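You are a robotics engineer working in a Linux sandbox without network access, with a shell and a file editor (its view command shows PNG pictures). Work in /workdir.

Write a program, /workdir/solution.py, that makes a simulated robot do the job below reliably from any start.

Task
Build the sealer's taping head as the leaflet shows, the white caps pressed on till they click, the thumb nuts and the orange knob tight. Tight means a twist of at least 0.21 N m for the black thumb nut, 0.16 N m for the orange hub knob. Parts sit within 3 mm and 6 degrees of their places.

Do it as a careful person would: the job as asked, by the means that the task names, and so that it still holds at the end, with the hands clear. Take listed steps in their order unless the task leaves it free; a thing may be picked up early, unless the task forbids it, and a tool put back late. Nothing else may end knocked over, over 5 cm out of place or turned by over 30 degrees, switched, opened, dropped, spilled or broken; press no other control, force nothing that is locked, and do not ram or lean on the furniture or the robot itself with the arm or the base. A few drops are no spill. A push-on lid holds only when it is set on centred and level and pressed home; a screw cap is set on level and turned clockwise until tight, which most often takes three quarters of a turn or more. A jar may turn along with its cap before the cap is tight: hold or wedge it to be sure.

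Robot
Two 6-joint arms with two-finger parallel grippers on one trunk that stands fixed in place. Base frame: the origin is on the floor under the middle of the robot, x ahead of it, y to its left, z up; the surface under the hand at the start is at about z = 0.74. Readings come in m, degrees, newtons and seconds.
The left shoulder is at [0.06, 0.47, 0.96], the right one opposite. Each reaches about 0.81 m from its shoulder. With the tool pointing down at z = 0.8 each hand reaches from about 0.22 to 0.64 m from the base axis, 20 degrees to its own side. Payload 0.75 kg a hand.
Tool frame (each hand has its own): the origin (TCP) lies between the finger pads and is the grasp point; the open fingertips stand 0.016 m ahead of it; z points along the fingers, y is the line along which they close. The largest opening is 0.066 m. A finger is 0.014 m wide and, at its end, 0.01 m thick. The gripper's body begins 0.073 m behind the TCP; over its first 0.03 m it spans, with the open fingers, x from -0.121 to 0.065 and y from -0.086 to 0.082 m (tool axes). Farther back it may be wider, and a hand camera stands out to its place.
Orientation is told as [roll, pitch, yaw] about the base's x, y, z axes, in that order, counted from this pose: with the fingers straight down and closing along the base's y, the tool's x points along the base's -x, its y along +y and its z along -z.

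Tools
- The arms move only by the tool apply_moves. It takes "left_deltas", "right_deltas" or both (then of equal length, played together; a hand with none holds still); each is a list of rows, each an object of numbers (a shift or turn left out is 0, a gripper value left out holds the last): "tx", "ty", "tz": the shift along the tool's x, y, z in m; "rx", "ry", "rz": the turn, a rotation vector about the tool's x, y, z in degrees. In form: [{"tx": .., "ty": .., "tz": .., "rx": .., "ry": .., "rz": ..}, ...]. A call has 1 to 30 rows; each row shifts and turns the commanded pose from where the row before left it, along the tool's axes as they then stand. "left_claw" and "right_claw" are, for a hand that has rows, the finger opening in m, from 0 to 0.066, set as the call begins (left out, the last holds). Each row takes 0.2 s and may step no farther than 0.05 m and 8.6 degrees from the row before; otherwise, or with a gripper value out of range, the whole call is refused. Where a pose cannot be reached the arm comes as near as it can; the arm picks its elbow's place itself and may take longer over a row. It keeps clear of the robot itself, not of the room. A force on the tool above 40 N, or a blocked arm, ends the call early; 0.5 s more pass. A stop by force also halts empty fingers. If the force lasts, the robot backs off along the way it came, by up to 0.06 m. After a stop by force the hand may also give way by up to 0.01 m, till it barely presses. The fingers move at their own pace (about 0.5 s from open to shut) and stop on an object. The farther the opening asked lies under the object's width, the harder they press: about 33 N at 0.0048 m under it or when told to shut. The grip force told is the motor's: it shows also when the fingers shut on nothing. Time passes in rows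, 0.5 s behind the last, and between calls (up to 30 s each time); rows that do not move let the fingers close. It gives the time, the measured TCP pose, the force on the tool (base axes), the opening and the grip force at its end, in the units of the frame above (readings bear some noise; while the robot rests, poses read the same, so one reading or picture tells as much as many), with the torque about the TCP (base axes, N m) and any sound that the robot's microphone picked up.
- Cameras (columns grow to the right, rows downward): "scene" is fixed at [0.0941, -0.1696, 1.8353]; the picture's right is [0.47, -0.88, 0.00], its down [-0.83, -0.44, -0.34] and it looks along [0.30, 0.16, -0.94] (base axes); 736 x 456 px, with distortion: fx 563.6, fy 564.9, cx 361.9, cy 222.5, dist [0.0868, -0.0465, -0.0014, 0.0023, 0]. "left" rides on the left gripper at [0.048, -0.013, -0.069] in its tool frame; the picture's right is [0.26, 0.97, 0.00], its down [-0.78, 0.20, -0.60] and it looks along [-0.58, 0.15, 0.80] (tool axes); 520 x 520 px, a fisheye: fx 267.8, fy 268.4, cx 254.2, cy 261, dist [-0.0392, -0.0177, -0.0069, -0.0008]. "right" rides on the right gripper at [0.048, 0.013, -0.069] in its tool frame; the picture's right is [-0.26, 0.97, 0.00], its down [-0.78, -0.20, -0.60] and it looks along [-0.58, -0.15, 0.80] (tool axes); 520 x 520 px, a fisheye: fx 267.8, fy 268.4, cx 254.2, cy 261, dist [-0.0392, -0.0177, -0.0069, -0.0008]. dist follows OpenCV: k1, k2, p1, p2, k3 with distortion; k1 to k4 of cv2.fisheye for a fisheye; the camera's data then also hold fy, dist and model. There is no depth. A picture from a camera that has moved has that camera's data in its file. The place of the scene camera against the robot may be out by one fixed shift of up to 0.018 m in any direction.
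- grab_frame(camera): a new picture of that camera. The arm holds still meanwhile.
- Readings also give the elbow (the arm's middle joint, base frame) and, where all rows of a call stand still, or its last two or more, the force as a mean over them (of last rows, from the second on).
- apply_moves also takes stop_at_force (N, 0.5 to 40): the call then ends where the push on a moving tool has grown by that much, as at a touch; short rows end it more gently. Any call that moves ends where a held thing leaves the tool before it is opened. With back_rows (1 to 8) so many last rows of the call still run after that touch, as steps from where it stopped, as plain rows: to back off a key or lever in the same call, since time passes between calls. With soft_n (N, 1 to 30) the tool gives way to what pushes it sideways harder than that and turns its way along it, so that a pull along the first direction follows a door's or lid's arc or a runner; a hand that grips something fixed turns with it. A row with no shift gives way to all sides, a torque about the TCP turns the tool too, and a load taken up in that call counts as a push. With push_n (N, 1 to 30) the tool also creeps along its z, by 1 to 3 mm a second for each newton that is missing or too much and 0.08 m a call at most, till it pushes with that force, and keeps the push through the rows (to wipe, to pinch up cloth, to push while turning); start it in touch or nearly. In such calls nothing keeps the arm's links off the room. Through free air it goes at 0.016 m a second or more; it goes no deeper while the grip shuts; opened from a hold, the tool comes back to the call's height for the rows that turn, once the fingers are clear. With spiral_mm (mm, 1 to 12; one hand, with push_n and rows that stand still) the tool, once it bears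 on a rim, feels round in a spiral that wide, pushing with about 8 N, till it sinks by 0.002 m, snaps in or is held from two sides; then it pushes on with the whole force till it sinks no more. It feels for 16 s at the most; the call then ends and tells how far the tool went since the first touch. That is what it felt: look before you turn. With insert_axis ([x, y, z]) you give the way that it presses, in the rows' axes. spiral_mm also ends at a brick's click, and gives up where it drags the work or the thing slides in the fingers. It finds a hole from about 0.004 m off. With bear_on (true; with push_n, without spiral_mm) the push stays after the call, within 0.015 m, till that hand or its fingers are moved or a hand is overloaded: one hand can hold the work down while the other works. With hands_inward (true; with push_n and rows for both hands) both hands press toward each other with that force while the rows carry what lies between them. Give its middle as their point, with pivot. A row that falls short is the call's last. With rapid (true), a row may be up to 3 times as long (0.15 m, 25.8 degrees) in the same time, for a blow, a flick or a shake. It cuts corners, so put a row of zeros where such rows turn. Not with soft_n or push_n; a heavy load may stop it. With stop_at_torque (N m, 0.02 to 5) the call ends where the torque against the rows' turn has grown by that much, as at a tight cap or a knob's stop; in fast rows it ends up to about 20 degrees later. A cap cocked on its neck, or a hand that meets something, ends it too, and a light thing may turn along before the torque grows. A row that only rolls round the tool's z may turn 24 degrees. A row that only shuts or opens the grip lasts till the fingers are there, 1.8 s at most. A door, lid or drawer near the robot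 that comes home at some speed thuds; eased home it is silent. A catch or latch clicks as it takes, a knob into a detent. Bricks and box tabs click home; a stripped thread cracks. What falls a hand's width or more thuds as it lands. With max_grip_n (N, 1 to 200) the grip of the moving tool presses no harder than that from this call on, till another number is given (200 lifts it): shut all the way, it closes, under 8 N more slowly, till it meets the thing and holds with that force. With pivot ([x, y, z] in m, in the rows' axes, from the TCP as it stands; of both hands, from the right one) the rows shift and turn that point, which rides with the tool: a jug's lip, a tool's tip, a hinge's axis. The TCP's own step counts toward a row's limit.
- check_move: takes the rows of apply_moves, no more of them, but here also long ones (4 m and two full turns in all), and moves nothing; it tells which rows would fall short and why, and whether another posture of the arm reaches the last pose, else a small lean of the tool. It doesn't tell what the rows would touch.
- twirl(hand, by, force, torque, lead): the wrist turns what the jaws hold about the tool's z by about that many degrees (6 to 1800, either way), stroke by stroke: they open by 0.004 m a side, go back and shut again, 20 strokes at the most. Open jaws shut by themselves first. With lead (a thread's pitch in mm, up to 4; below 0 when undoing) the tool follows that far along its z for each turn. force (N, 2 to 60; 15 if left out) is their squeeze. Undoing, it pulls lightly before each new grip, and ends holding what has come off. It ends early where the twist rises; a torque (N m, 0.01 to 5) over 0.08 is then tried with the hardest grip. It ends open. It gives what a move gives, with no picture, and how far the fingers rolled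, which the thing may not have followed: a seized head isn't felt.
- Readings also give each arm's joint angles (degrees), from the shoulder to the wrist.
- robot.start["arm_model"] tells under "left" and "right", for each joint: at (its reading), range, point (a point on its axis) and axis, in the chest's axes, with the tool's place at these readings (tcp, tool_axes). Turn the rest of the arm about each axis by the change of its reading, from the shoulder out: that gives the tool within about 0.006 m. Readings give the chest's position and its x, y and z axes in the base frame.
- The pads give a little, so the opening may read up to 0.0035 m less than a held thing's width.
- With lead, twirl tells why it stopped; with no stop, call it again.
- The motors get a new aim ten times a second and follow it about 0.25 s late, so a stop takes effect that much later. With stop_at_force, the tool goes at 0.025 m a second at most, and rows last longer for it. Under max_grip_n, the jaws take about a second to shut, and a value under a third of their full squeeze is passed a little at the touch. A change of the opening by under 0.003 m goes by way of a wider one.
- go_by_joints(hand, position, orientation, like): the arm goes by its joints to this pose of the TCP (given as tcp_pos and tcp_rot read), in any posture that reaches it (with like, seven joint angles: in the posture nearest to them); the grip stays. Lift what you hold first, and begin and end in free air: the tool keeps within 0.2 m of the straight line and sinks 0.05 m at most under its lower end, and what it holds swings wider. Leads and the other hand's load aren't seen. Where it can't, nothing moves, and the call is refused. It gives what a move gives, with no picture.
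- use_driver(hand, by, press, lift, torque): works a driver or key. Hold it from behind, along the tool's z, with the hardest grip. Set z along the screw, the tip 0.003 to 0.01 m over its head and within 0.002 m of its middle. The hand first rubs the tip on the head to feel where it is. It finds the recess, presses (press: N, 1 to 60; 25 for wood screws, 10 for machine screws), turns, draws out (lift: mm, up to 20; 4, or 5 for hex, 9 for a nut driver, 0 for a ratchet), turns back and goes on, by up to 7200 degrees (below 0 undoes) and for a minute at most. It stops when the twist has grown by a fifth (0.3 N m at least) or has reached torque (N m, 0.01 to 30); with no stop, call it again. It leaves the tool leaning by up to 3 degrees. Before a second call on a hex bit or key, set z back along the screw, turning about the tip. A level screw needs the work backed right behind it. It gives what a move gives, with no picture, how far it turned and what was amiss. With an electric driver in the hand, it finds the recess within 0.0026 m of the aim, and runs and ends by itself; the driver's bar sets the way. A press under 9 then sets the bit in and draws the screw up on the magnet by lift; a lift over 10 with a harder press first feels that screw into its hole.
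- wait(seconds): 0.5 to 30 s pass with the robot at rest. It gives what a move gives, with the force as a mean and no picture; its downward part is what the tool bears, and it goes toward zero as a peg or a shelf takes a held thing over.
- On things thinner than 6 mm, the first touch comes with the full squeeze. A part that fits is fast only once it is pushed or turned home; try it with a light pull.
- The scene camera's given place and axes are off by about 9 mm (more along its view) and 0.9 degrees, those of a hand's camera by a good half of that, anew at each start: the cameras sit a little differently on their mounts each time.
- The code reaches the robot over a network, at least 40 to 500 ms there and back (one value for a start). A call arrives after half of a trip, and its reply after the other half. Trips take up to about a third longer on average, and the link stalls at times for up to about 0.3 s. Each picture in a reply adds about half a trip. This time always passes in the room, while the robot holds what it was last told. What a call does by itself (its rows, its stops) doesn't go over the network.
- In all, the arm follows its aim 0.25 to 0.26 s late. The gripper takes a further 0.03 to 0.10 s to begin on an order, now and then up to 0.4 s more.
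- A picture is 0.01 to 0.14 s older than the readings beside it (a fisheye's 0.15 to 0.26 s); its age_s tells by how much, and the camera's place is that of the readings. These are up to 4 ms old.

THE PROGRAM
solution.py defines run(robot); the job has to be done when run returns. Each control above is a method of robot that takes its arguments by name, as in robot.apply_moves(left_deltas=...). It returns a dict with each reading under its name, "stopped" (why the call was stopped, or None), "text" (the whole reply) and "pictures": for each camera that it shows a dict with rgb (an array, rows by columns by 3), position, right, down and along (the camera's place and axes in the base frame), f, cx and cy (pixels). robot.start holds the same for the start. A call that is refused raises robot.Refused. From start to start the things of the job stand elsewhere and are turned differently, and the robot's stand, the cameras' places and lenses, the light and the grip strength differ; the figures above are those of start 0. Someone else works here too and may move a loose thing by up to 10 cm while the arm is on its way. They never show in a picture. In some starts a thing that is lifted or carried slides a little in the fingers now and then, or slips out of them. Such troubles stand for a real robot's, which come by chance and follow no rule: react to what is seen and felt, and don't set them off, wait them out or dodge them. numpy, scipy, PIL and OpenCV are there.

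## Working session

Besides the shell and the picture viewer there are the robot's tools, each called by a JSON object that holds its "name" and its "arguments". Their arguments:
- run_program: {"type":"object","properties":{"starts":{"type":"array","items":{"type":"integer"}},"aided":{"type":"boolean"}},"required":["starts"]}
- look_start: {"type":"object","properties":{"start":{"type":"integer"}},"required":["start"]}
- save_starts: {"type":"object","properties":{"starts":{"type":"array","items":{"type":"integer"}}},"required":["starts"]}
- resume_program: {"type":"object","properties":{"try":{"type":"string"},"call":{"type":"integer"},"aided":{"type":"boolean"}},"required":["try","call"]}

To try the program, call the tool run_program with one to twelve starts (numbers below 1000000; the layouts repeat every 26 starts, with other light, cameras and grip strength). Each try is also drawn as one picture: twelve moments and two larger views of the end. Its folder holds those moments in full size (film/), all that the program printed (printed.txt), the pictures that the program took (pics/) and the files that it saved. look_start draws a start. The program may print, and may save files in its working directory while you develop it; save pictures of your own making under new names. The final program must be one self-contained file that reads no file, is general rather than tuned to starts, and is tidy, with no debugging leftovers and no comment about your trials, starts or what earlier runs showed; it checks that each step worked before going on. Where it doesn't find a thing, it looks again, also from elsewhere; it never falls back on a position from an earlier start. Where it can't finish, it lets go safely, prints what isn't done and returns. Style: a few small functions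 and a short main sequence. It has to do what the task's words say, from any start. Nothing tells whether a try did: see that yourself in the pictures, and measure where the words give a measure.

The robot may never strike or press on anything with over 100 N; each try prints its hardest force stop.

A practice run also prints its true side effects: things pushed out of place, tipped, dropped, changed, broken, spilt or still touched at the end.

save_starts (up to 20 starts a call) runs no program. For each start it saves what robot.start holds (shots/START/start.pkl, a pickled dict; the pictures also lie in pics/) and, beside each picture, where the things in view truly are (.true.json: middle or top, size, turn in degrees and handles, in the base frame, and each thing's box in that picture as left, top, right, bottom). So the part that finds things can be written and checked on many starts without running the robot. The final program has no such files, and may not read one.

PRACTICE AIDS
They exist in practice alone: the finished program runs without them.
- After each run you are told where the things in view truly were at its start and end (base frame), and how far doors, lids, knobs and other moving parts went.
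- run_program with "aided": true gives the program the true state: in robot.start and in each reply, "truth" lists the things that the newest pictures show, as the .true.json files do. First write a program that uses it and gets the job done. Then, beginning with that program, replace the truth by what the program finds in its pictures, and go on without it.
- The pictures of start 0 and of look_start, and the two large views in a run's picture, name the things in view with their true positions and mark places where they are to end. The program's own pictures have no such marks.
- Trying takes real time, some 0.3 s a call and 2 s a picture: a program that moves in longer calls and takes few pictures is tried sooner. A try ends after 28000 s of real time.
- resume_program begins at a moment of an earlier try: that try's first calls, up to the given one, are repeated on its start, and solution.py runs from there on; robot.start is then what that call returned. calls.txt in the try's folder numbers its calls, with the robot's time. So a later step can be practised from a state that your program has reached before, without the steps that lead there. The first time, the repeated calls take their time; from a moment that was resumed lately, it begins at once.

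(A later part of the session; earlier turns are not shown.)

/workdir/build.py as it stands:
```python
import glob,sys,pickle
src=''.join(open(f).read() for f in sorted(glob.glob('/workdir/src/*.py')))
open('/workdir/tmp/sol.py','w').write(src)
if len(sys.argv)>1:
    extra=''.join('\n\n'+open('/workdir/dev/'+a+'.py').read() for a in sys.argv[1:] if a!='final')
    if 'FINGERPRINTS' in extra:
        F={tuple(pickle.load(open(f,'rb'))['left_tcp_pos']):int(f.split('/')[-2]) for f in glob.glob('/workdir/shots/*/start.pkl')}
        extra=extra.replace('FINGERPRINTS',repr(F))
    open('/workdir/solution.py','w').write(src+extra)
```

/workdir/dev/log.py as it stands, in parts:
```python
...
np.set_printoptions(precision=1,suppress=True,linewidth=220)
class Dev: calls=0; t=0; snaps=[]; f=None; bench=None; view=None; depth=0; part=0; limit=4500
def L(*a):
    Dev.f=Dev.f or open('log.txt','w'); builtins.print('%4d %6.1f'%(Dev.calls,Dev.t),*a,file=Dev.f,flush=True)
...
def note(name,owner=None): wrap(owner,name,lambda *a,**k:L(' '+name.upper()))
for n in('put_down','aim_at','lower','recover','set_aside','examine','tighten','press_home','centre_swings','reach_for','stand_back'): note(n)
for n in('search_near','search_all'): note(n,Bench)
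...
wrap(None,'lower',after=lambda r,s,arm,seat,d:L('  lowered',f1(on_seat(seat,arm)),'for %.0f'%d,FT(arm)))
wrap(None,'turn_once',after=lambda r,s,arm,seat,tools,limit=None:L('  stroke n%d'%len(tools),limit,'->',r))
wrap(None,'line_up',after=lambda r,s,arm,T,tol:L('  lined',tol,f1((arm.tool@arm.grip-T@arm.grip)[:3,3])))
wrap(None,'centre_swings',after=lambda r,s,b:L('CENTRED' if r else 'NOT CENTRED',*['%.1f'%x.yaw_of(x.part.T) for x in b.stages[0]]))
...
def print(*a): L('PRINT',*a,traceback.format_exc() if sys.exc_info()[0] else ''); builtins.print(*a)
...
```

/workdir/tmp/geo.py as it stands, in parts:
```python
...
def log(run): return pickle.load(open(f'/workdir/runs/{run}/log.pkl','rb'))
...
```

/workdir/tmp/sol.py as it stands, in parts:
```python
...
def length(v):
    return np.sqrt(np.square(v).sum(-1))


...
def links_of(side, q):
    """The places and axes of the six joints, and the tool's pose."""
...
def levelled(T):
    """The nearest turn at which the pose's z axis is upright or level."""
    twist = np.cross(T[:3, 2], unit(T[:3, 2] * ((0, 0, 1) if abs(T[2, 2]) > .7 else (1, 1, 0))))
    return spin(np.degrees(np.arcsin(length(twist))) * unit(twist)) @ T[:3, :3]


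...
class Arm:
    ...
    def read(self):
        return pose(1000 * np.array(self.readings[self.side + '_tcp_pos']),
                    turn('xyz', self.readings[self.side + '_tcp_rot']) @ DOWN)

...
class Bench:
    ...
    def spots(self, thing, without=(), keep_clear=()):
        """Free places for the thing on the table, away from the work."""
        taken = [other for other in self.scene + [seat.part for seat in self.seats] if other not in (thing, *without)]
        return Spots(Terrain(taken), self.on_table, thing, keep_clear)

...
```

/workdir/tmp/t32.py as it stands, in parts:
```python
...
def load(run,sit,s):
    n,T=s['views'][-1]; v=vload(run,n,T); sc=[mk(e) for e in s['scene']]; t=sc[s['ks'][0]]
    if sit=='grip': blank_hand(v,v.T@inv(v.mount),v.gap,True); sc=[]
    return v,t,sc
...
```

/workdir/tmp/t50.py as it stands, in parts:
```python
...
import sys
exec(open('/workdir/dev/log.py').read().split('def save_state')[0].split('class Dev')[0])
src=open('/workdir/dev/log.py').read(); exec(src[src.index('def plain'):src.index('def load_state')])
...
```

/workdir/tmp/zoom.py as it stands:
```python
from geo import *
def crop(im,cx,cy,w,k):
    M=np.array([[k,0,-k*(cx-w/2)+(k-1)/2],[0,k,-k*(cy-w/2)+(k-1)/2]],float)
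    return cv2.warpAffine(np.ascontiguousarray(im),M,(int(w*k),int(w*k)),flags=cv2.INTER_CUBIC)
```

```bash
cd /workdir; cat tmp/mock.py; cat ov.sh so.sh lg.sh
```

```text
"""Control-flow smoke test of solution.py (dev build) with a kinematic mock robot and stubbed vision."""
import sys,os,pickle,glob,random; sys.path.insert(0,'/workdir'); os.makedirs('/tmp/mock',exist_ok=True); os.chdir('/tmp/mock'); os.system('rm -f /tmp/mock/*')
import solution as S, numpy as np
from solution import pose,turn,spin,DOWN,Rotation,inv
run=sys.argv[1]; fail=float(sys.argv[2]) if len(sys.argv)>2 else 0; random.seed(int(sys.argv[3]) if len(sys.argv)>3 else 0)
st=pickle.load(open('/workdir/shots/%s/start.pkl'%run.split('start')[1],'rb'))
class R:
    class Refused(Exception): pass
    def __init__(s): s.start=st; s.cmd={}; s.q={}; s.gap={'left':66,'right':66}; s.t=0; s.want=None; s.turns=0; s.r=dict(st)
    def out(s,h,**k):
        a=S.joints_of(h,s.cmd[h]); f=S.friction(h,a); s.q[h]=np.clip(s.q.get(h,a),a+f[0],a+f[1]); T=S.tool_of(h,s.q[h]); s.t+=1; s.T=T
        s.r.update({h+'_tcp_pos':T[:3,3]/1000,h+'_tcp_rot':Rotation.from_matrix(T[:3,:3]@DOWN).as_euler('xyz',degrees=True),h+'_finger_gap':s.gap[h]/1000,h+'_force':[0,0,0],h+'_torque':[0,0,0],'time':s.t,'stopped':None,'text':''}); s.r.update(k); return dict(s.r)
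    def go_by_joints(s,hand,position,orientation,like=None): s.cmd[hand]=pose(1000*np.array(position),turn('xyz',orientation)@DOWN); return s.out(hand)
    def grab_frame(s,camera):
        r=s.out(camera); T=s.T@arms[camera].told_mount; p=dict(st['pictures'][camera]); p.update(position=T[:3,3]/1000,right=T[:3,0],down=T[:3,1],along=T[:3,2]); r['pictures']={camera:p}; return r
    def apply_moves(s,**k):
        h='left' if 'left_deltas' in k else 'right'; rows=k[h+'_deltas']; assert 1<=len(rows)<=30; extra={}
        for r in rows:
            t=np.array([r.get(n,0) for n in('tx','ty','tz')]); w=np.array([r.get(n,0) for n in('rx','ry','rz')]); assert S.length(t)<=.05 and S.length(w)<=8.6
            s.cmd[h]=s.cmd[h]@pose(1000*t,spin(w))
        if h+'_claw' in k: s.gap[h]=k[h+'_claw']*1000 or (s.want or 0); s.want=None
        names=[f.name for f in S.traceback.extract_stack()]
        if 'is_held_down' in names: extra[h+'_force']=[0,0,-15]
        if 'press_home' in names and 'push' in names: extra['text']='heard: snap'
        if 'turn_once' in names and s.gap[h]<36 and len(rows)>2:
            s.turns+=1
            if s.turns%6 in(3,4,5): extra[h+'_torque']=[0,0,.5]
        if random.random()<fail:
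            if random.random()<.5: extra['stopped']='force'
            elif arms[h].held: s.gap[h]=0
        s.t+=.2*len(rows)
        return s.out(h,**extra)
robot=R(); bench,_=S.load_state(sorted(glob.glob('/workdir/runs/%s/state*.pkl'%run))[0],robot); arms={a.side:a for a in bench.arms}
for a in bench.arms: a.jump(S.joints_of(a.side,a.home))
S.align=lambda look,frame,spread,reach:(np.eye(4),np.zeros(6),np.eye(6)); S.support=lambda *a:(.6,200)
S.wrap(S.Arm,'grasp',lambda arm,kind,*a:setattr(robot,'want',S.HOLDS[kind].width))
lost=[]; S.wrap(S.Bench,'relocate',lambda b,t:lost.append(t))
def ts(views,scene,*a):
    while lost:
        t=lost.pop(); scene.append(S.Thing(t.kind,S.resting(t.kind,bench.spots(t)[0],S.levelled(t.T))))
S.take_stock=ts; S.Bench.survey=lambda s:None; S.Bench=lambda r:bench; S.Dev.limit=1e9
src=open('/workdir/src/k_main.py').read(); exec(src[src.index('def run('):],S.__dict__); S.run(robot); print('calls',S.Dev.calls)
#!/bin/bash
# ov.sh run : overview of the events of a run
grep -E 'MOVE|MISHAP|DONE|NOT ON| ON |CENTRED|UNFIN|TIME|PRINT|heard|Error' runs/$1/log.txt | sed -E 's/  */ /g; s/^ //; s/^([0-9]+) ([0-9]+)\.[0-9]/\1/; s/ roller//g; s/ open [0-9]+//; s/ tcp \[[^]]*\]//; s/final \[.*//; s/ < (fit_part|carry_out|run|<module>).*//; s/call .*heard/heard/; s/cost /c/; s/tilt //; s/ (l|r)(eft|ight) / \1 /; s/\.[0-9]([] ])/\1/g' | cut -c1-${W:-120} | awk '{printf "%s%s", ($2=="MOVE"?"\n":" | "), $0} END{print ""}'
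#!/bin/bash
# so.sh run... : insertion attempts
for r in "$@"; do awk -v r=${r#*start} '/MOVE/{k=$4; if($5 ~ /^(arm|roller)/) k=k substr($5,1,1); sub(/\(.*/,"",k); for(i=5;i<14;i++) if($i=="left"||$i=="right") h=substr($i,1,1)} /SLIP_ON|START_THREAD/{s=$0; sub(/.*(SLIP_ON|START_THREAD) /,"",s); n=$1; sp=""} /first touch/{sp="SP"} /  -> /{if(s!=""){t=$0; sub(/.*-> /,"",t); sub(/ F\[.*/,"",t); print k,r":"n,h,s,sp,t; s=""}}' runs/$r/log.txt; done | sed 's/True/ok/; s/False/FAIL/; s/-0\.0/0/g; s/\b0\././g' | sort -s -k1,1 | awk '{k=$1; $1=""; printf "%s%s", (k!=p? "\n"k":" : " |"), $0; p=k} END{print ""}'
#!/bin/bash
# lg.sh run from to [all]
awk -v a=$2 -v b=$3 '$1+0>=a && $1+0<=b' runs/$1/log.txt | sed "s/  */ /g; s/^ //; s/-0\.0\b/0/g; s/\b0\.0\b/0/g; s/\b0\././g; s/^\([0-9]*\) \([0-9]*\)\.[0-9]/\1 \2/" | if [ -z "$4" ]; then grep -v ' free n\| touch n'; else cat; fi | cut -c1-${W:-220}
```

```bash
cd /workdir; python3 - <<'E'
p='dev/log.py'; s=open(p).read()
s=s.replace("lambda r,s,arm,seat,tools,limit=None:L('  stroke n%d'%len(tools),limit,'->',r)","lambda r,s,arm,seat,tools,force=None,**k:L('  stroke n%d'%len(tools),force,'->',r)")
s=s.replace("lambda r,s,arm,T,tol:L(","lambda r,s,arm,T,tol,*a:L(")
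s=s.replace("for n in('put_down',","for n in('drag','put_down',").replace("limit=4500","limit=7000")
open(p,'w').write(s)
p='tmp/mock.py'; s=open(p).read()
s=s.replace("bench.spots(t)[0]","bench.spots(t)(S.levelled(t.T))[0]").replace("s.turns%6 in(3,4,5)","s.turns%8 in(3,4,5,6,7)")
open(p,'w').write(s)
E
python3 build.py log; export OMP_NUM_THREADS=1; ls runs/015_start5/state* | head -2; timeout 550 python3 tmp/mock.py 015_start5 | tail -5; grep -c . /tmp/mock/log.txt; grep -E "MISHAP|PRINT" /tmp/mock/log.txt | head
```

```text
runs/015_start5/state0063.pkl
The taping head is built.
calls 816
1025
 815 1875.6 PRINT The taping head is built. 
```

```bash
cd /workdir; cp solution.py tmp/solution_019.py; df -h /workdir | tail -1; du -sh runs
```

```text
/dev/vda        252G  4.5G   77G   6% /
2.6G	runs
```

{"name": "run_program", "arguments": {"starts": [78,88,93,95]}}

```text
start 78: the program ran to its end; ended at 3121 s after 1337 calls; force stops 0; side effects: none; picture: runs/019_start78/film.png
truly, at the start (base frame, m): black swing arm middle [0.431, 0.262, 0.773], turned -6.0 degrees; red rubber roller middle [0.364, -0.282, 0.775], turned -178.0 degrees; blue swing arm middle [0.608, 0.241, 0.773], turned -1.0 degrees; black rubber roller middle [0.463, -0.461, 0.765], turned 17.0 degrees; link bar middle [0.476, 0.342, 0.76], turned -4.0 degrees; white guide roller middle [0.419, -0.364, 0.777], turned 73.0 degrees; knurled brass roller middle [0.734, -0.269, 0.767], turned -71.0 degrees; white guide roller middle [0.463, -0.315, 0.777], turned 57.0 degrees; spacer tube middle [0.364, -0.15, 0.77], turned 67.0 degrees; spacer tube middle [0.346, -0.101, 0.77], turned -9.0 degrees; spacer tube middle [0.495, -0.258, 0.78], turned -76.0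 degrees; yellow cover plate middle [0.521, 0.487, 0.773], turned 11.0 degrees; tape hub middle [0.603, -0.056, 0.773], turned -168.0 degrees; small tape roll middle [0.561, 0.132, 0.764], turned 76.0 degrees; axle cap middle [0.604, 0.026, 0.747], turned -153.0 degrees; axle cap middle [0.657, -0.151, 0.747], turned 122.0 degrees
truly, at the end (base frame, m): black swing arm middle [0.393, 0.136, 0.789], turned -148.0 degrees; red rubber roller middle [0.343, 0.105, 0.787], turned 94.0 degrees; blue swing arm middle [0.38, -0.027, 0.789], turned 147.0 degrees; black rubber roller middle [0.344, -0.003, 0.786], turned 179.0 degrees; link bar middle [0.413, 0.068, 0.775], turned -106.0 degrees; white guide roller middle [0.463, -0.008, 0.783], turned 43.0 degrees; spacer tube middle [0.468, -0.084, 0.786], turned -116.0 degrees; spacer tube middle [0.468, 0.184, 0.786], turned 35.0 degrees; spacer tube middle [0.391, 0.062, 0.786], turned 14.0 degrees; yellow cover plate middle [0.429, 0.05, 0.833], turned -90.0 degrees; tape hub middle [0.565, 0.019, 0.789], turned 105.0 degrees; small tape roll middle [0.565, 0.019, 0.784], turned -72.0 degrees; axle cap middle [0.342, -0.004, 0.82], turned 100.0 degrees; axle cap middle [0.343, 0.106, 0.821], turned 128.0 degrees; black thumb nut middle [0.468, -0.084, 0.828], turned 14.0 degrees; black thumb nut middle [0.391, 0.062, 0.828], turned 179.0 degrees
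The taping head is built.

start 88: the program ran to its end; ended at 3573 s after 1420 calls; force stops 0; side effects: none; picture: runs/019_start88/film.png
truly, at the start (base frame, m): black swing arm middle [0.445, 0.245, 0.773], turned -172.0 degrees; red rubber roller middle [0.621, -0.378, 0.775], turned -98.0 degrees; blue swing arm middle [0.667, 0.037, 0.773], turned -23.0 degrees; black rubber roller middle [0.531, -0.504, 0.765], turned -147.0 degrees; link bar middle [0.536, 0.309, 0.76], turned -4.0 degrees; white guide roller middle [0.615, -0.48, 0.767], turned -85.0 degrees; knurled brass roller middle [0.705, -0.464, 0.767], turned 25.0 degrees; white guide roller middle [0.44, -0.385, 0.777], turned 61.0 degrees; spacer tube middle [0.347, -0.287, 0.77], turned 105.0 degrees; spacer tube middle [0.518, -0.369, 0.78], turned 84.0 degrees; spacer tube middle [0.367, -0.511, 0.77], turned 91.0 degrees; yellow cover plate middle [0.542, 0.404, 0.773], turned -4.0 degrees; tape hub middle [0.61, -0.135, 0.773], turned -38.0 degrees; small tape roll middle [0.635, 0.188, 0.764], turned -104.0 degrees; axle cap middle [0.399, -0.204, 0.747], turned -70.0 degrees; axle cap middle [0.401, 0.016, 0.747], turned 74.0 degrees
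truly, at the end (base frame, m): black swing arm middle [0.443, 0.086, 0.789], turned -149.0 degrees; red rubber roller middle [0.393, 0.056, 0.787], turned -171.0 degrees; blue swing arm middle [0.429, -0.079, 0.789], turned 149.0 degrees; black rubber roller middle [0.392, -0.056, 0.786], turned 37.0 degrees; link bar middle [0.463, 0.017, 0.775], turned 74.0 degrees; spacer tube middle [0.519, 0.134, 0.786], turned -77.0 degrees; spacer tube middle [0.441, 0.012, 0.786], turned 78.0 degrees; yellow cover plate middle [0.479, 0.001, 0.833], turned -90.0 degrees; tape hub middle [0.615, -0.03, 0.789], turned -61.0 degrees; small tape roll middle [0.615, -0.031, 0.784], turned -149.0 degrees; axle cap middle [0.391, -0.056, 0.82], turned -10.0 degrees; axle cap middle [0.393, 0.055, 0.821], turned -105.0 degrees; black thumb nut middle [0.518, -0.134, 0.828], turned -1.0 degrees; black thumb nut middle [0.518, 0.134, 0.828], turned -55.0 degrees; black thumb nut middle [0.441, 0.012, 0.828], turned -42.0 degrees; orange hub knob middle [0.415, -0.468, 0.75], turned -77.0 degrees
Not finished: no knob was found. Not fitted: knob.

start 93: the program ran to its end; ended at 1694 s after 784 calls; force stops 18, the hardest at 40 N; side effects: th cover on the floor; th cover is still touched; picture: runs/019_start93/film.png
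truly, at the start (base frame, m): black swing arm middle [0.379, -0.104, 0.773], turned -101.0 degrees; red rubber roller middle [0.639, -0.693, 0.765], turned 102.0 degrees; blue swing arm middle [0.46, 0.032, 0.773], turned -5.0 degrees; black rubber roller middle [0.632, -0.52, 0.775], turned 113.0 degrees; link bar middle [0.651, 0.115, 0.76], turned 1.0 degrees; white guide roller middle [0.442, -0.713, 0.767], turned 33.0 degrees; knurled brass roller middle [0.804, -0.465, 0.767], turned -63.0 degrees; white guide roller middle [0.513, -0.676, 0.767], turned -96.0 degrees; spacer tube middle [0.405, -0.342, 0.77], turned 173.0 degrees; spacer tube middle [0.597, -0.152, 0.77], turned 77.0 degrees; spacer tube middle [0.662, -0.436, 0.78], turned -10.0 degrees; yellow cover plate middle [0.65, 0.21, 0.773], turned 1.0 degrees; tape hub middle [0.608, -0.32, 0.773], turned 39.0 degrees; small tape roll middle [0.628, -0.06, 0.764], turned -97.0 degrees; axle cap middle [0.376, -0.294, 0.747], turned 109.0 degrees; axle cap middle [0.351, -0.528, 0.747], turned -16.0 degrees
truly, at the end (base frame, m): black swing arm middle [0.443, -0.115, 0.789], turned -147.0 degrees; red rubber roller middle [0.394, -0.146, 0.787], turned 28.0 degrees; blue swing arm middle [0.429, -0.278, 0.789], turned 149.0 degrees; black rubber roller middle [0.392, -0.255, 0.786], turned 27.0 degrees; link bar middle [0.463, -0.182, 0.775], turned 74.0 degrees; white guide roller middle [0.513, -0.258, 0.783], turned 138.0 degrees; knurled brass roller middle [0.507, -0.2, 0.783], turned 26.0 degrees; white guide roller middle [0.518, -0.141, 0.783], turned 158.0 degrees; spacer tube middle [0.518, -0.334, 0.786], turned 144.0 degrees; spacer tube middle [0.518, -0.066, 0.786], turned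 107.0 degrees; spacer tube middle [0.44, -0.187, 0.786], turned -20.0 degrees; yellow cover plate middle [0.236, 0.063, 0.065], turned 19.0 degrees; tape hub middle [0.608, -0.32, 0.773], turned 39.0 degrees; small tape roll middle [0.628, -0.06, 0.764], turned -97.0 degrees; axle cap middle [0.394, -0.147, 0.821], turned 103.0 degrees; axle cap middle [0.392, -0.256, 0.82], turned 134.0 degrees
Not finished: the cover could not be fitted: stopped in row 6 (right hand): the force on the tool passed its limit at 40 N (the readings are from after the stop); the commanded pose is now the measured one. Not fitted: cover, nut, nut, nut, hub, roll, knob.

start 95: the program ran to its end; ended at 3099 s after 1291 calls; force stops 0; side effects: none; picture: runs/019_start95/film.png
truly, at the start (base frame, m): black swing arm middle [0.353, 0.176, 0.773], turned 25.0 degrees; red rubber roller middle [0.544, -0.31, 0.775], turned 94.0 degrees; blue swing arm middle [0.53, 0.147, 0.773], turned -52.0 degrees; black rubber roller middle [0.619, -0.555, 0.765], turned -150.0 degrees; link bar middle [0.533, 0.282, 0.76], turned -19.0 degrees; white guide roller middle [0.528, -0.212, 0.751], turned -108.0 degrees; knurled brass roller middle [0.331, -0.121, 0.767], turned 17.0 degrees; white guide roller middle [0.502, -0.247, 0.751], turned -174.0 degrees; spacer tube middle [0.386, -0.383, 0.78], turned 173.0 degrees; spacer tube middle [0.755, -0.431, 0.77], turned 6.0 degrees; spacer tube middle [0.387, -0.21, 0.782], turned 30.0 degrees; yellow cover plate middle [0.624, 0.425, 0.772], turned -43.0 degrees; tape hub middle [0.599, -0.143, 0.773], turned -92.0 degrees; small tape roll middle [0.579, 0.008, 0.764], turned -101.0 degrees; axle cap middle [0.408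, -0.433, 0.757], turned 179.0 degrees; axle cap middle [0.436, -0.554, 0.747], turned -3.0 degrees
truly, at the end (base frame, m): black swing arm middle [0.392, 0.036, 0.789], turned -148.0 degrees; red rubber roller middle [0.342, 0.004, 0.787], turned -23.0 degrees; blue swing arm middle [0.38, -0.128, 0.789], turned 148.0 degrees; black rubber roller middle [0.343, -0.104, 0.786], turned -1.0 degrees; link bar middle [0.413, -0.032, 0.775], turned -106.0 degrees; spacer tube middle [0.467, -0.184, 0.786], turned 75.0 degrees; spacer tube middle [0.391, -0.037, 0.786], turned 99.0 degrees; yellow cover plate middle [0.43, -0.05, 0.833], turned -90.0 degrees; tape hub middle [0.564, -0.08, 0.789], turned -75.0 degrees; small tape roll middle [0.564, -0.08, 0.784], turned -159.0 degrees; axle cap middle [0.343, 0.005, 0.821], turned 0.0 degrees; axle cap middle [0.342, -0.105, 0.82], turned 70.0 degrees; black thumb nut middle [0.468, -0.184, 0.828], turned -106.0 degrees; black thumb nut middle [0.468, 0.084, 0.828], turned -112.0 degrees; black thumb nut middle [0.391, -0.038, 0.828], turned 58.0 degrees; orange hub knob middle [0.565, -0.08, 0.832], turned 90.0 degrees
The taping head is built.
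```

```bash
cd /workdir; W=110 ./ov.sh 019_start88 | tail -12; echo; W=110 ./ov.sh 019_start93 | tail -14
```

```text
694 MOVE tube(367 -509 770 t0L s0.48) r c0 15>15  | 721 DONE tube
721 MOVE cover(541 405 774 t0L s0.65) l c0 20>20  | 752 DONE cover
752 MOVE nut(371 -87 748 t0L s0.57) r c3 15>15 via [352 0 740]
771 MOVE nut(351 1 748 t0L s0.45) l c0 15>15  | 797 ON nut | 891 DONE nut
891 MOVE nut(561 -392 758 t0L s0.59) r c0 0>0  | 933 ON nut | 1015 DONE nut
1015 MOVE nut(713 -166 748 t0L s0.64) r c5 40>40  | 1039 ON nut | 1130 DONE nut
1130 MOVE hub(610 -133 773 t0L s0.41) r c2 40>40  | 1155 DONE hub
1155 MOVE roll(635 190 764 t0L s0.53) l c6 -15>-15 via [360 144 740]
1175 MOVE roll(363 143 764 t0L s0.36) r c4 35>35  | 1203 DONE roll
1203 MOVE none knob(416 -466 750 t0L s0.42) | 1203 MISHAP the hands cannot get the knob to its place
1213 MOVE none knob(416 -466 751 t0L s0.37) | 1213 MISHAP the hands cannot get the knob to its place
1223 MOVE none knob(416 -466 751 t0L s0.26) | 1223 MISHAP the hands cannot get the knob to its place | 1419 PRINT Not finished: no knob was found. Not fitted: knob. Traceback (most recent call last):

172 MOVE red(638 -694 765 t0L s0.78) r c0 15>15  | 203 DONE red
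203 MOVE black(631 -521 775 t0L s0.77) r c0 -5>-5  | 371 MISHAP the black did not go onto its post < put_on
379 MOVE black(348 -67 765 t0L s0.68) r c0 -0>0  | 413 DONE black
413 MOVE cap(375 -294 746 t0L s0.49) r c1 -10>-10  | 430 heard: snap | 434 DONE cap
434 MOVE cap(349 -528 746 t0L s0.48) r c0 0>0  | 453 ON cap | 461 heard: snap | 463 DONE cap | 505 CENTRED 0 0.9
505 MOVE white(511 -677 767 t0L s0.58) r c0 0>0  | 540 DONE white
540 MOVE brass(804 -466 767 t0L s0.67) r c4 50>50  | 550 MISHAP stopped in row 11 (right hand): the force on the tool passed its limit at 40 N (the readings are fr | 552 MISHAP stopped in row 9 (right hand): the force on the tool passed its limit at 40 N (the readings are fro | 554 MISHAP stopped in row 9 (right hand): the force on the tool passed its limit at 40 N (the readings are fro | 556 MISHAP stopped in row 9 (right hand): the force on the tool passed its limit at 40 N (the readings are fro
564 MOVE brass(393 -11 767 t0L s0.59) r c0 -5>-5  | 587 DONE brass
587 MOVE white(441 -714 767 t0L s0.56) r c0 0>0  | 616 DONE white
616 MOVE tube(596 -153 770 t0L s0.52) r c0 15>15  | 658 DONE tube
658 MOVE tube(405 -343 770 t0L s0.45) r c0 -0>0  | 683 DONE tube
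683 MOVE tube(661 -437 780 t0L s0.44) r c0 10>10  | 712 DONE tube
712 MOVE cover(651 211 774 t0L s0.62) l c2 20>20 via [372 24 740] | 724 MISHAP stopped in row 9 (left hand): the arm was blocked; the commanded pose is now the measured one < fol | 726 MISHAP stopped in row 8 (left hand): the force on the tool passed its limit at 40 N (the readings are from | 728 MISHAP stopped in row 8 (left hand): the arm was blocked; the commanded pose is now the measured one < fol
737 MOVE cover(379 133 757 t0L s0.46) r c1 30>30  | 750 MISHAP stopped in row 13 (right hand): the force on the tool passed its limit at 40 N (the readings are fr | 752 MISHAP stopped in row 9 (right hand): the force on the tool passed its limit at 40 N (the readings are fro | 754 MISHAP stopped in row 8 (right hand): the force on the tool passed its limit at 40 N (the readings are fro | 756 MISHAP stopped in row 11 (right hand): the force on the tool passed its limit at 40 N (the readings are fr | 758 MISHAP stopped in row 11 (right hand): the force on the tool passed its limit at 40 N (the readings are fr | 760 MISHAP stopped in row 11 (right hand): the force on the tool passed its limit at 40 N (the readings are fr | 762 MISHAP stopped in row 11 (right hand): the arm was blocked; the commanded pose is now the measured one < f | 764 MISHAP stopped in row 10 (right hand): the force on the tool passed its limit at 40 N (the readings are fr | 766 MISHAP stopped in row 10 (right hand): the force on the tool passed its limit at 40 N (the readings are fr | 768 MISHAP stopped in row 7 (right hand): the force on the tool passed its limit at 40 N (the readings are fro | 770 MISHAP stopped in row 6 (right hand): the force on the tool passed its limit at 40 N (the readings are fro | 772 MISHAP stopped in row 7 (right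 hand): the force on the tool passed its limit at 40 N (the readings are fro | 774 MISHAP stopped in row 6 (right hand): the force on the tool passed its limit at 40 N (the readings are fro | 776 MISHAP stopped in row 6 (right hand): the force on the tool passed its limit at 40 N (the readings are fro | 776 PRINT Not finished: the cover could not be fitted: stopped in row 6 (right hand): the force on the tool pa | 783 heard: thud
```

View /workdir/runs/019_start88/film.png

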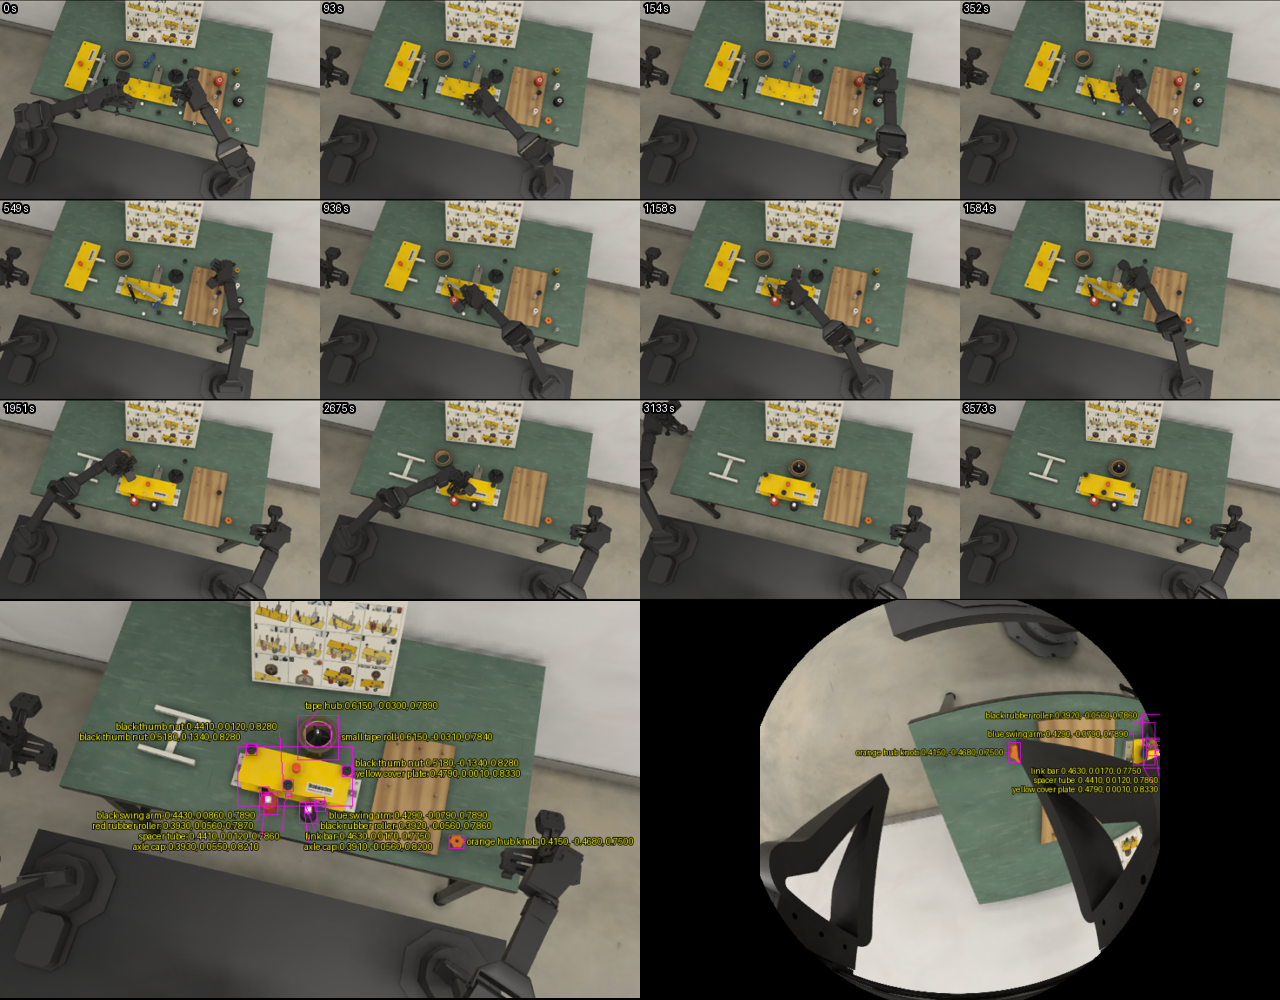

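```bash
cd /workdir; W=200 ./lg.sh 019_start93 546 560 all | sed 's/stopped in row/STOP/; s/the force on the tool passed its limit//' | grep -v "stops so far\|MISHAP"; echo; W=200 ./lg.sh 019_start93 720 784 all | sed 's/stopped in row/STOP/; s/the force on the tool passed its limit//' | grep -v "stops so far\|MISHAP\|RECOVER\|SET_ASIDE\|PUT_DOWN" | head -70
```

```text
546 1195 r touch n3 to [796.9 -466.1 798.1] miss [.1 .3 -.4][.1 .1 -.1] F[-22.2 1.1 4.5] T[-.01 .08 -.02]
547 1196 r touch n3 to [796.9 -466.2 787.4] miss [.1 -.2 -.8][0 .2 0] F[-21.5 0 5.5] T[-.04 .16 -.01]
548 1198 call right_claw=0 max_grip_n=200 gap 27.3 grip 33.4 F[-21.5 .2 5.7] T[-.03 .17 -.03] 
548 1198 AIM_AT
549 1201 call gap 27.3 grip 32.7 F[7.4 .6 -1.1] T[.07 .31 .02] STOP 11 (right hand):  at 40 N
550 1202 RECOVER
550 1202 SET_ASIDE
550 1202 PUT_DOWN
551 1205 call gap 27.3 grip 33.1 F[2.6 -.6 -.1] T[.06 .29 .00] STOP 9 (right hand):  at 40 N
552 1206 RECOVER
552 1206 SET_ASIDE
552 1206 PUT_DOWN
553 1210 call gap 27.3 grip 33.3 F[6.2 -1.1 -1.3] T[.08 .27 -.01] STOP 9 (right hand):  at 40 N
554 1211 RECOVER
554 1211 SET_ASIDE
554 1211 PUT_DOWN
555 1215 call gap 27.3 grip 32.7 F[9.3 -.9 -.5] T[.06 .25 -.01] STOP 9 (right hand):  at 40 N
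556 1216 RECOVER
556 1216 SET_ASIDE
556 1216 PUT_DOWN
558 1228 r free n35 to [392.0 -12.0 765.0] miss [-3.1 .8 -4.2][.1 .7 .5] F[-2.2 -6.7 1.8] T[-.13 -.01 -.24]
559 1228 fit brass roller v559 moved [-1.1 0 -.5][0 -.9 -.1] sup .59/87 at [389.8 -11.2 788.1] 
560 1230 r touch n2 to [390.9 -11.6 754.0] miss [-1.5 -1.3 -2.4][-.2 .4 .1] F[-4.8 -9.8 2.6] T[-.15 -.07 -.19]

720 1539 l touch n3 to [651.4 220.7 782.1] miss [-2.2 .5 -3.3][.2 .6 -.1] F[-12.7 6.6 5.1] T[-.08 .08 .03]
721 1540 l free n1 to [651.4 220.7 780.1] miss [1.2 .8 -.2][.2 -.1 .2] F[-16.7 6.5 2.9] T[-.04 .11 .02]
722 1542 call left_claw=0 max_grip_n=200 gap 23.2 grip 33.4 F[4.0 -1.4 2.9] T[-.07 .35 -.11] 
723 1544 call gap 23.2 grip 33.0 F[5.9 -2.7 -1.9] T[.01 .22 .05] STOP 9 (left hand): the arm was blocked
725 1548 call gap 23.2 grip 32.8 F[-1.6 1.0 -1.5] T[.06 .18 .00] STOP 8 (left hand):  at 40 N
727 1552 call gap 23.2 grip 32.9 F[6.2 -2.8 -1.6] T[.05 .13 .01] STOP 8 (left hand): the arm was blocked
730 1565 l free n43 to [380.0 132.0 765.0] miss [1.5 .6 -4.4][.1 -.1 .2] F[2.5 -1.0 .1] T[.13 .10 -.02]
731 1565 fit cover v731 moved [-1.8 0 -.9][-.3 -7.0 .9] sup .46/261 at [382.1 132.2 778.2] 
732 1568 l touch n3 to [379.0 132.2 756.7] miss [-1.1 .6 -6.0][.3 .2 -.2] F[7.6 -7.9 -8.9] T[-.09 .02 .02]
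733 1569 l touch n3 to [379.5 132.1 751.3] miss [.1 .2 -2.5][.2 .4 .1] F[11.8 -9.8 -9.1] T[.05 .19 -.03]
734 1571 l touch n3 to [380.0 132.0 746.0] miss [.3 .5 -.6][.1 -.1 -.2] F[11.2 -10.7 -9.0] T[.06 .21 -.02]
735 1573 l touch n3 to [380.3 132.5 739.0] miss [-1.0 .9 2.1][0 0 .1] F[-.4 1.3 8.5] T[.34 .03 -.06]
737 1578 l free n4 to [380.3 125.3 803.2] miss [-.6 -1.8 6.3][-.5 -.1 -.2] F[-.9 .4 -6.0] T[-.16 -.18 .05]
737 1578 MOVE cover(379 133 757 t0L s0.46) right cost 1.4 open 40 tilt 30>30 tcp [9.1 1.5 25.0] final [480.0 -200.2 816.0]
739 1588 l free n35 to [300.0 560.0 1020.0] miss [-.7 -.5 .5][-.2 0 -.3] F[8.4 2.8 1.5] T[.01 -.22 -.01]
741 1597 r free n32 to [385.2 126.3 862.2] miss [-3.4 2.5 -2.3][.2 .8 .3] F[-9.6 -18.7 -.6] T[.20 -.08 -.01]
742 1597 fit cover v742 moved [.6 .2 1.3][.4 0 -.3] sup .70/320 at [379.9 133.6 758.1] 
743 1600 r free n4 to [385.8 126.4 805.4] miss [-1.7 -.4 .7][.4 .8 -.3] F[-.8 -1.4 2.6] T[-.02 .06 .02]
744 1600 fit cover v744 moved [.1 -.1 -.4][.2 .1 0] sup .66/263 at [380.0 133.5 757.7] 
745 1602 r touch n3 to [384.7 126.1 792.7] miss [-1.3 -.2 0][0 .5 -.1] F[.3 2.3 3.2] T[-.28 .09 .02]
746 1604 r touch n3 to [385.3 126.2 779.2] miss [-1.2 -.6 -1.8][0 .5 -.1] F[-2.2 -4.2 3.9] T[-.15 .16 -.05]
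747 1605 r touch n3 to [385.9 126.3 765.8] miss [-.8 .1 -1.4][0 0 .2] F[-2.4 -4.7 3.3] T[-.15 .16 -.07]
748 1607 call right_claw=0 max_grip_n=200 gap 23.1 grip 33.0 F[-9.8 -19.3 4.5] T[.31 .02 .07] 
748 1607 AIM_AT
749 1610 call gap 23.1 grip 32.6 F[1.8 3.6 -.2] T[-.27 .12 -.01] STOP 13 (right hand):  at 40 N
751 1614 call gap 23.1 grip 33.2 F[3.4 5.3 -1.4] T[-.31 .07 .01] STOP 9 (right hand):  at 40 N
753 1618 call gap 23.1 grip 33.0 F[2.6 5.2 -2.1] T[-.23 .07 .04] STOP 8 (right hand):  at 40 N
755 1623 call gap 23.1 grip 32.9 F[4.6 8.3 -3.5] T[-.19 .09 -.04] STOP 11 (right hand):  at 40 N
757 1628 call gap 23.1 grip 33.0 F[5.1 8.8 -2.2] T[-.17 .14 -.05] STOP 11 (right hand):  at 40 N
759 1633 call gap 23.1 grip 33.1 F[3.9 6.7 -2.8] T[-.15 .14 .02] STOP 11 (right hand):  at 40 N
761 1637 call gap 23.1 grip 32.9 F[.6 .7 -1.6] T[-.12 .13 .01] STOP 11 (right hand): the arm was blocked
763 1642 call gap 23.2 grip 33.3 F[4.4 7.4 -1.2] T[-.19 .14 -.01] STOP 10 (right hand):  at 40 N
765 1646 call gap 23.2 grip 32.9 F[-2.4 -6.1 -2.4] T[-.06 .07 .04] STOP 10 (right hand):  at 40 N
767 1650 call gap 23.2 grip 32.9 F[-4.5 -10.0 -2.0] T[-.07 .07 .02] STOP 7 (right hand):  at 40 N
769 1654 call gap 23.4 grip 33.0 F[5.2 10.2 -1.6] T[-.16 .17 .00] STOP 6 (right hand):  at 40 N
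771 1658 call gap 23.9 grip 33.4 F[-2.1 -3.8 -3.1] T[-.20 .12 .01] STOP 7 (right hand):  at 40 N
773 1662 call gap 23.9 grip 33.0 F[4.2 5.6 -1.2] T[-.24 .04 -.05] STOP 6 (right hand):  at 40 N
775 1666 call gap 24.1 grip 32.4 F[6.5 10.7 -1.8] T[-.24 .07 .01] STOP 6 (right hand):  at 40 N
776 1667 PRINT Not finished: the cover could not be fitted: STOP 6 (right hand):  at 40 N (the readings are from after the stop); the commanded pose is 
776 1667 STAND_BACK
778 1678 r free n29 to [379.9 133.7 765.9] miss [-1.8 1.2 2.8][.7 .7 -.9] F[2.8 3.8 3.4] T[.06 .38 -.07]
779 1678 fit cover v779 moved [.3 0 9.1][-.1 14.8 .3] sup .05/227 at [380.8 137.9 776.5] 
780 1680 r touch n3 to [379.1 134.3 757.8] miss [.4 .8 6.1][.4 -.3 -.3] F[-3.1 -5.6 9.5] T[.02 .33 -.06]
782 1685 r free n4 to [384.9 127.1 827.2] miss [-.4 .3 1.6][0 -.7 .8] F[6.2 9.4 -6.0] T[.24 -.09 -.03]
783 1691 call gap 30.1 grip .1 F[9.7 -3.5 1.7] T[-.07 -.19 .00] heard: thud
784 1694 r free n33 to [300.0 -560.0 1020.0] miss [4.1 -.7 2.0][-.5 -.5 .2] F[9.0 -1.7 1.7] T[-.05 -.24 -.04]
```

View /workdir/runs/019_start93/film.png

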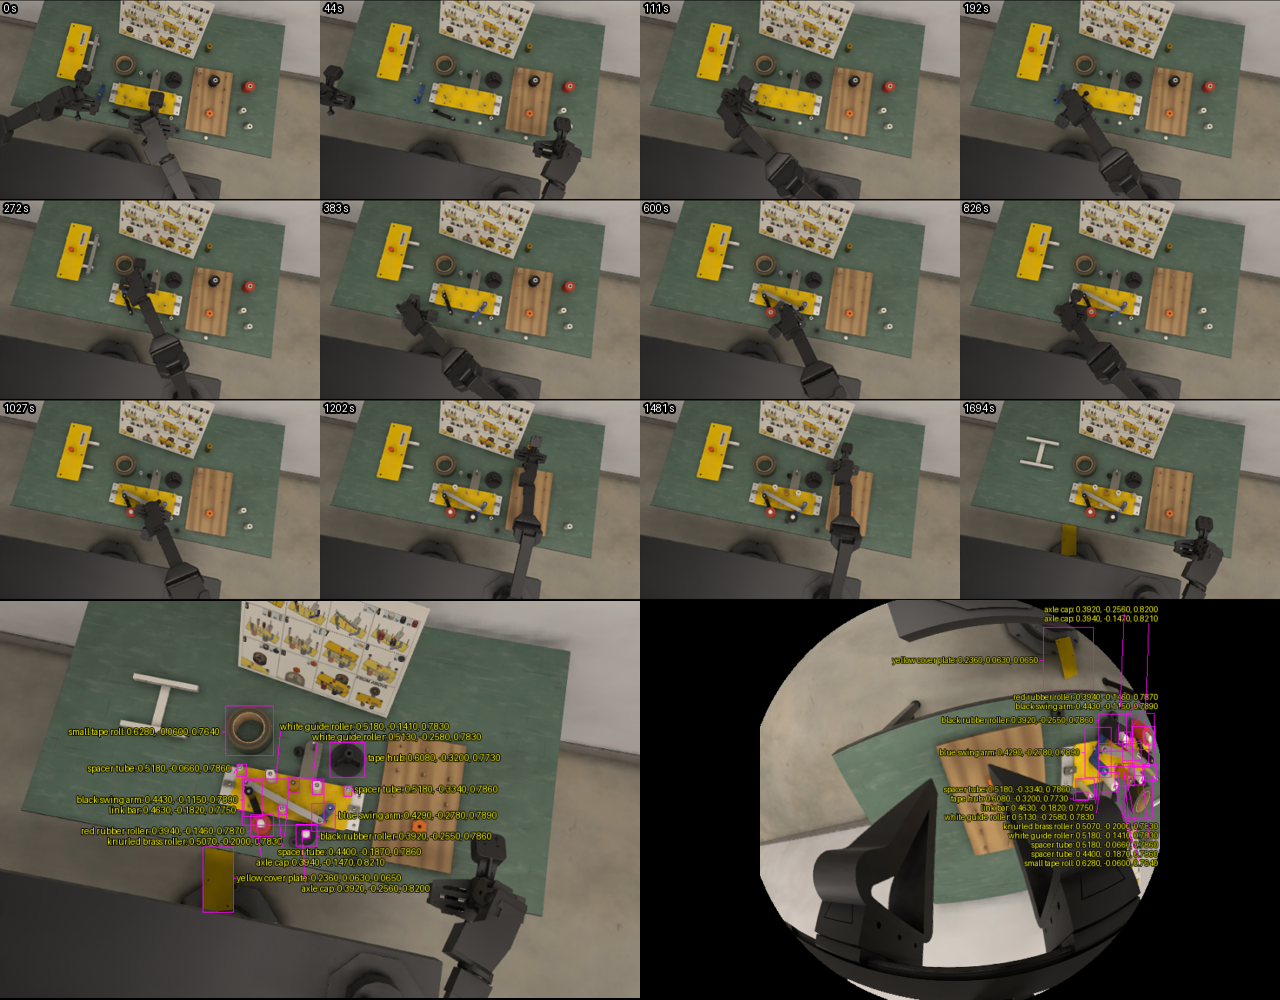

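```bash
cd /workdir/tmp; cat > t70.py <<'E'
from dv import *
import re,glob
def moves(run):
    f=open(f'/workdir/runs/{run}/moves.pkl','rb'); o={}
    while True:
        try: m=pickle.load(f); o[m['n']]=m
        except EOFError: return o
def jac(side,q):
    p,a,T=links_of(side,q); return np.c_[np.cross(a,(T[:3,3]-p)/1000),a]   # rows joints
def data(runs):
    D=[]
    for run in runs:
        M=moves(run)
        for l in open(f'/workdir/runs/{run}/log.txt'):
            m=re.search(r'^ *(\d+) .* (free|touch) n(\d+) to .* F\[(.*?)\] T\[(.*?)\]',l)
            if m and int(m[1]) in M:
                d=M[int(m[1])]; d['W']=np.array((m[4]+' '+m[5]).split(),float); d['run']=run
                if len(d['sent']) and d['ok'] and d['k'].get('still',3)>=2: d['tau']=jac(d['side'],d['q'])@d['W']; d['lag']=d['q']-d['sent'][-1]; D.append(d)
    return D
RUNS=[r.split('/')[-1] for r in sorted(glob.glob('/workdir/runs/01[79]_*')) if glob.glob(r+'/moves.pkl')]
if __name__=='__main__':
  for run in RUNS[-5:]:
    D=[d for d in data([run]) if d['side']=='right']; tau=np.array([d['tau'] for d in D]); lag=np.array([d['lag'] for d in D]); q=np.array([d['q'] for d in D])
    o=run
    for j in range(6):
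        A=np.c_[lag[:,j],np.ones(len(D))]
        if j in(1,2): A=np.c_[A,[length((links_of('right',x)[0][3]-links_of('right',x)[0][j])[:2])/100 for x in q]]
        c=np.linalg.lstsq(A,tau[:,j],rcond=None)[0]; o+=' | %s r%.2f'%(c.round(2),np.median(abs(A@c-tau[:,j])))
    print(o)
E
python3 t70.py
```

```text
017_start76 | [ 0.87 -0.02] r0.23 | [ 0.72 -2.38  0.31] r1.47 | [ 3.35 -0.64 -0.11] r1.41 | [-0.11  0.  ] r0.10 | [-0.68  0.13] r1.39 | [0.06 0.  ] r0.02
019_start78 | [0.73 0.01] r0.25 | [ 0.81 -1.69  0.12] r1.41 | [ 2.39 -1.05  0.18] r1.76 | [-0.05  0.02] r0.10 | [ 0.63 -0.05] r1.32 | [ 0.02 -0.  ] r0.02
019_start88 | [1.38 0.01] r0.26 | [ 1.13 -0.61 -0.19] r1.17 | [ 3.83 -2.31  0.42] r1.43 | [0.09 0.02] r0.11 | [ 0.15 -0.08] r1.26 | [0.03 0.  ] r0.02
019_start93 | [1.41 0.09] r0.22 | [ 1.38 -0.92 -0.14] r1.17 | [ 3.67 -1.82  0.29] r1.06 | [0.16 0.06] r0.09 | [ 0.56 -0.09] r0.56 | [ 0.03 -0.  ] r0.02
019_start95 | [1.26 0.11] r0.29 | [ 0.98 -2.01  0.16] r1.34 | [ 3.77 -2.52  0.6 ] r1.52 | [ 0.1  -0.03] r0.11 | [-0.83  0.17] r1.35 | [ 0.04 -0.  ] r0.03
```

```bash
cd /workdir/tmp; cat > t71.py <<'E'
from t70 import *
for run in RUNS[-4:]:
  D=[d for d in data([run]) if d['side']=='right' and d['free']]; lag=np.array([d['lag'] for d in D]); q=np.array([d['q'] for d in D]); W=np.array([d['W'] for d in D])
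  p,a,T=links_of('right',q)
  for name,pt in (('tcp',T[:,:3,3]),('wrist',p[:,3])):
    tau=(np.cross(a,(pt[:,None]-p)/1000)*W[:,None,:3]).sum(-1)
    for withT in (0,1):
      t=tau+withT*(a*W[:,None,3:]).sum(-1); o='%s %s T%d'%(run,name,withT)
      for j in range(6 if (name=='wrist' and withT) else 3):
        A=np.c_[lag[:,j],np.ones(len(D))]
        if j in(1,2): A=np.c_[A,length((p[:,3]-p[:,j])[:,:2])/100,length((T[:,:3,3]-p[:,j])[:,:2])/100]
        c=np.linalg.lstsq(A,t[:,j],rcond=None)[0]; o+=' | %s r%.2f'%(c.round(2),np.median(abs(A@c-t[:,j])))
      print(o)
E
python3 t71.py
```

```text
019_start78 tcp T0 | [ 0.6  -0.02] r0.24 | [ 0.39 -1.8   0.51 -0.17] r1.56 | [ 2.19 -2.32  0.29  0.34] r2.33
019_start78 tcp T1 | [ 0.57 -0.02] r0.25 | [ 0.37 -1.77  0.44 -0.11] r1.48 | [ 2.14 -2.04  0.14  0.39] r2.21
019_start78 wrist T0 | [0.64 0.01] r0.19 | [ 1.66  0.21 -0.24 -0.17] r0.38 | [ 0.72 -1.67  0.4   0.13] r0.83
019_start78 wrist T1 | [0.61 0.01] r0.19 | [ 1.63  0.24 -0.3  -0.1 ] r0.38 | [ 0.67 -1.4   0.25  0.19] r0.76 | [ 0.03 -0.  ] r0.05 | [0.13 0.  ] r0.21 | [0.02 0.  ] r0.02
019_start88 tcp T0 | [ 1.22 -0.02] r0.25 | [ 0.54 -1.08  0.13  0.05] r1.38 | [ 3.74 -5.07  0.79  0.56] r1.58
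019_start88 tcp T1 | [ 1.22 -0.02] r0.24 | [ 0.52 -1.06  0.04  0.13] r1.19 | [ 3.6  -4.37  0.44  0.66] r1.55
019_start88 wrist T0 | [ 1.05 -0.01] r0.17 | [ 1.79  0.28 -0.26 -0.17] r0.34 | [ 1.23 -4.02  1.31  0.05] r0.63
019_start88 wrist T1 | [ 1.05 -0.01] r0.18 | [ 1.76  0.3  -0.35 -0.09] r0.29 | [ 1.09 -3.31  0.96  0.15] r0.56 | [0.08 0.  ] r0.05 | [ 0.26 -0.03] r0.21 | [0.03 0.  ] r0.02
019_start93 tcp T0 | [1.12 0.05] r0.19 | [ 0.77  1.34 -0.71  0.36] r1.33 | [ 3.84 -0.44 -0.28  0.04] r1.20
019_start93 tcp T1 | [1.15 0.05] r0.20 | [ 0.71  1.3  -0.69  0.35] r1.16 | [ 3.7  -0.39 -0.36  0.11] r1.21
019_start93 wrist T0 | [0.99 0.06] r0.15 | [ 1.77  1.2  -0.28 -0.3 ] r0.29 | [ 1.68  0.79  0.   -0.35] r0.72
019_start93 wrist T1 | [1.02 0.06] r0.16 | [ 1.71  1.16 -0.26 -0.3 ] r0.28 | [ 1.54  0.83 -0.08 -0.29] r0.61 | [0.06 0.  ] r0.05 | [ 0.22 -0.05] r0.19 | [0.04 0.  ] r0.02
019_start95 tcp T0 | [1.09 0.16] r0.31 | [ 0.43 -1.84 -0.22  0.54] r1.37 | [ 3.75 -6.95  0.5   1.56] r1.61
019_start95 tcp T1 | [1.1  0.14] r0.30 | [ 0.41 -1.77 -0.19  0.5 ] r1.21 | [ 3.61 -6.3   0.28  1.55] r1.69
019_start95 wrist T0 | [0.63 0.01] r0.20 | [ 1.75  0.58 -0.26 -0.23] r0.38 | [ 1.23 -2.94  0.93  0.07] r0.64
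019_start95 wrist T1 | [ 0.64 -0.01] r0.21 | [ 1.73  0.65 -0.23 -0.27] r0.30 | [ 1.09 -2.29  0.71  0.07] r0.59 | [ 0.13 -0.  ] r0.06 | [ 0.27 -0.04] r0.18 | [0.04 0.  ] r0.03
```

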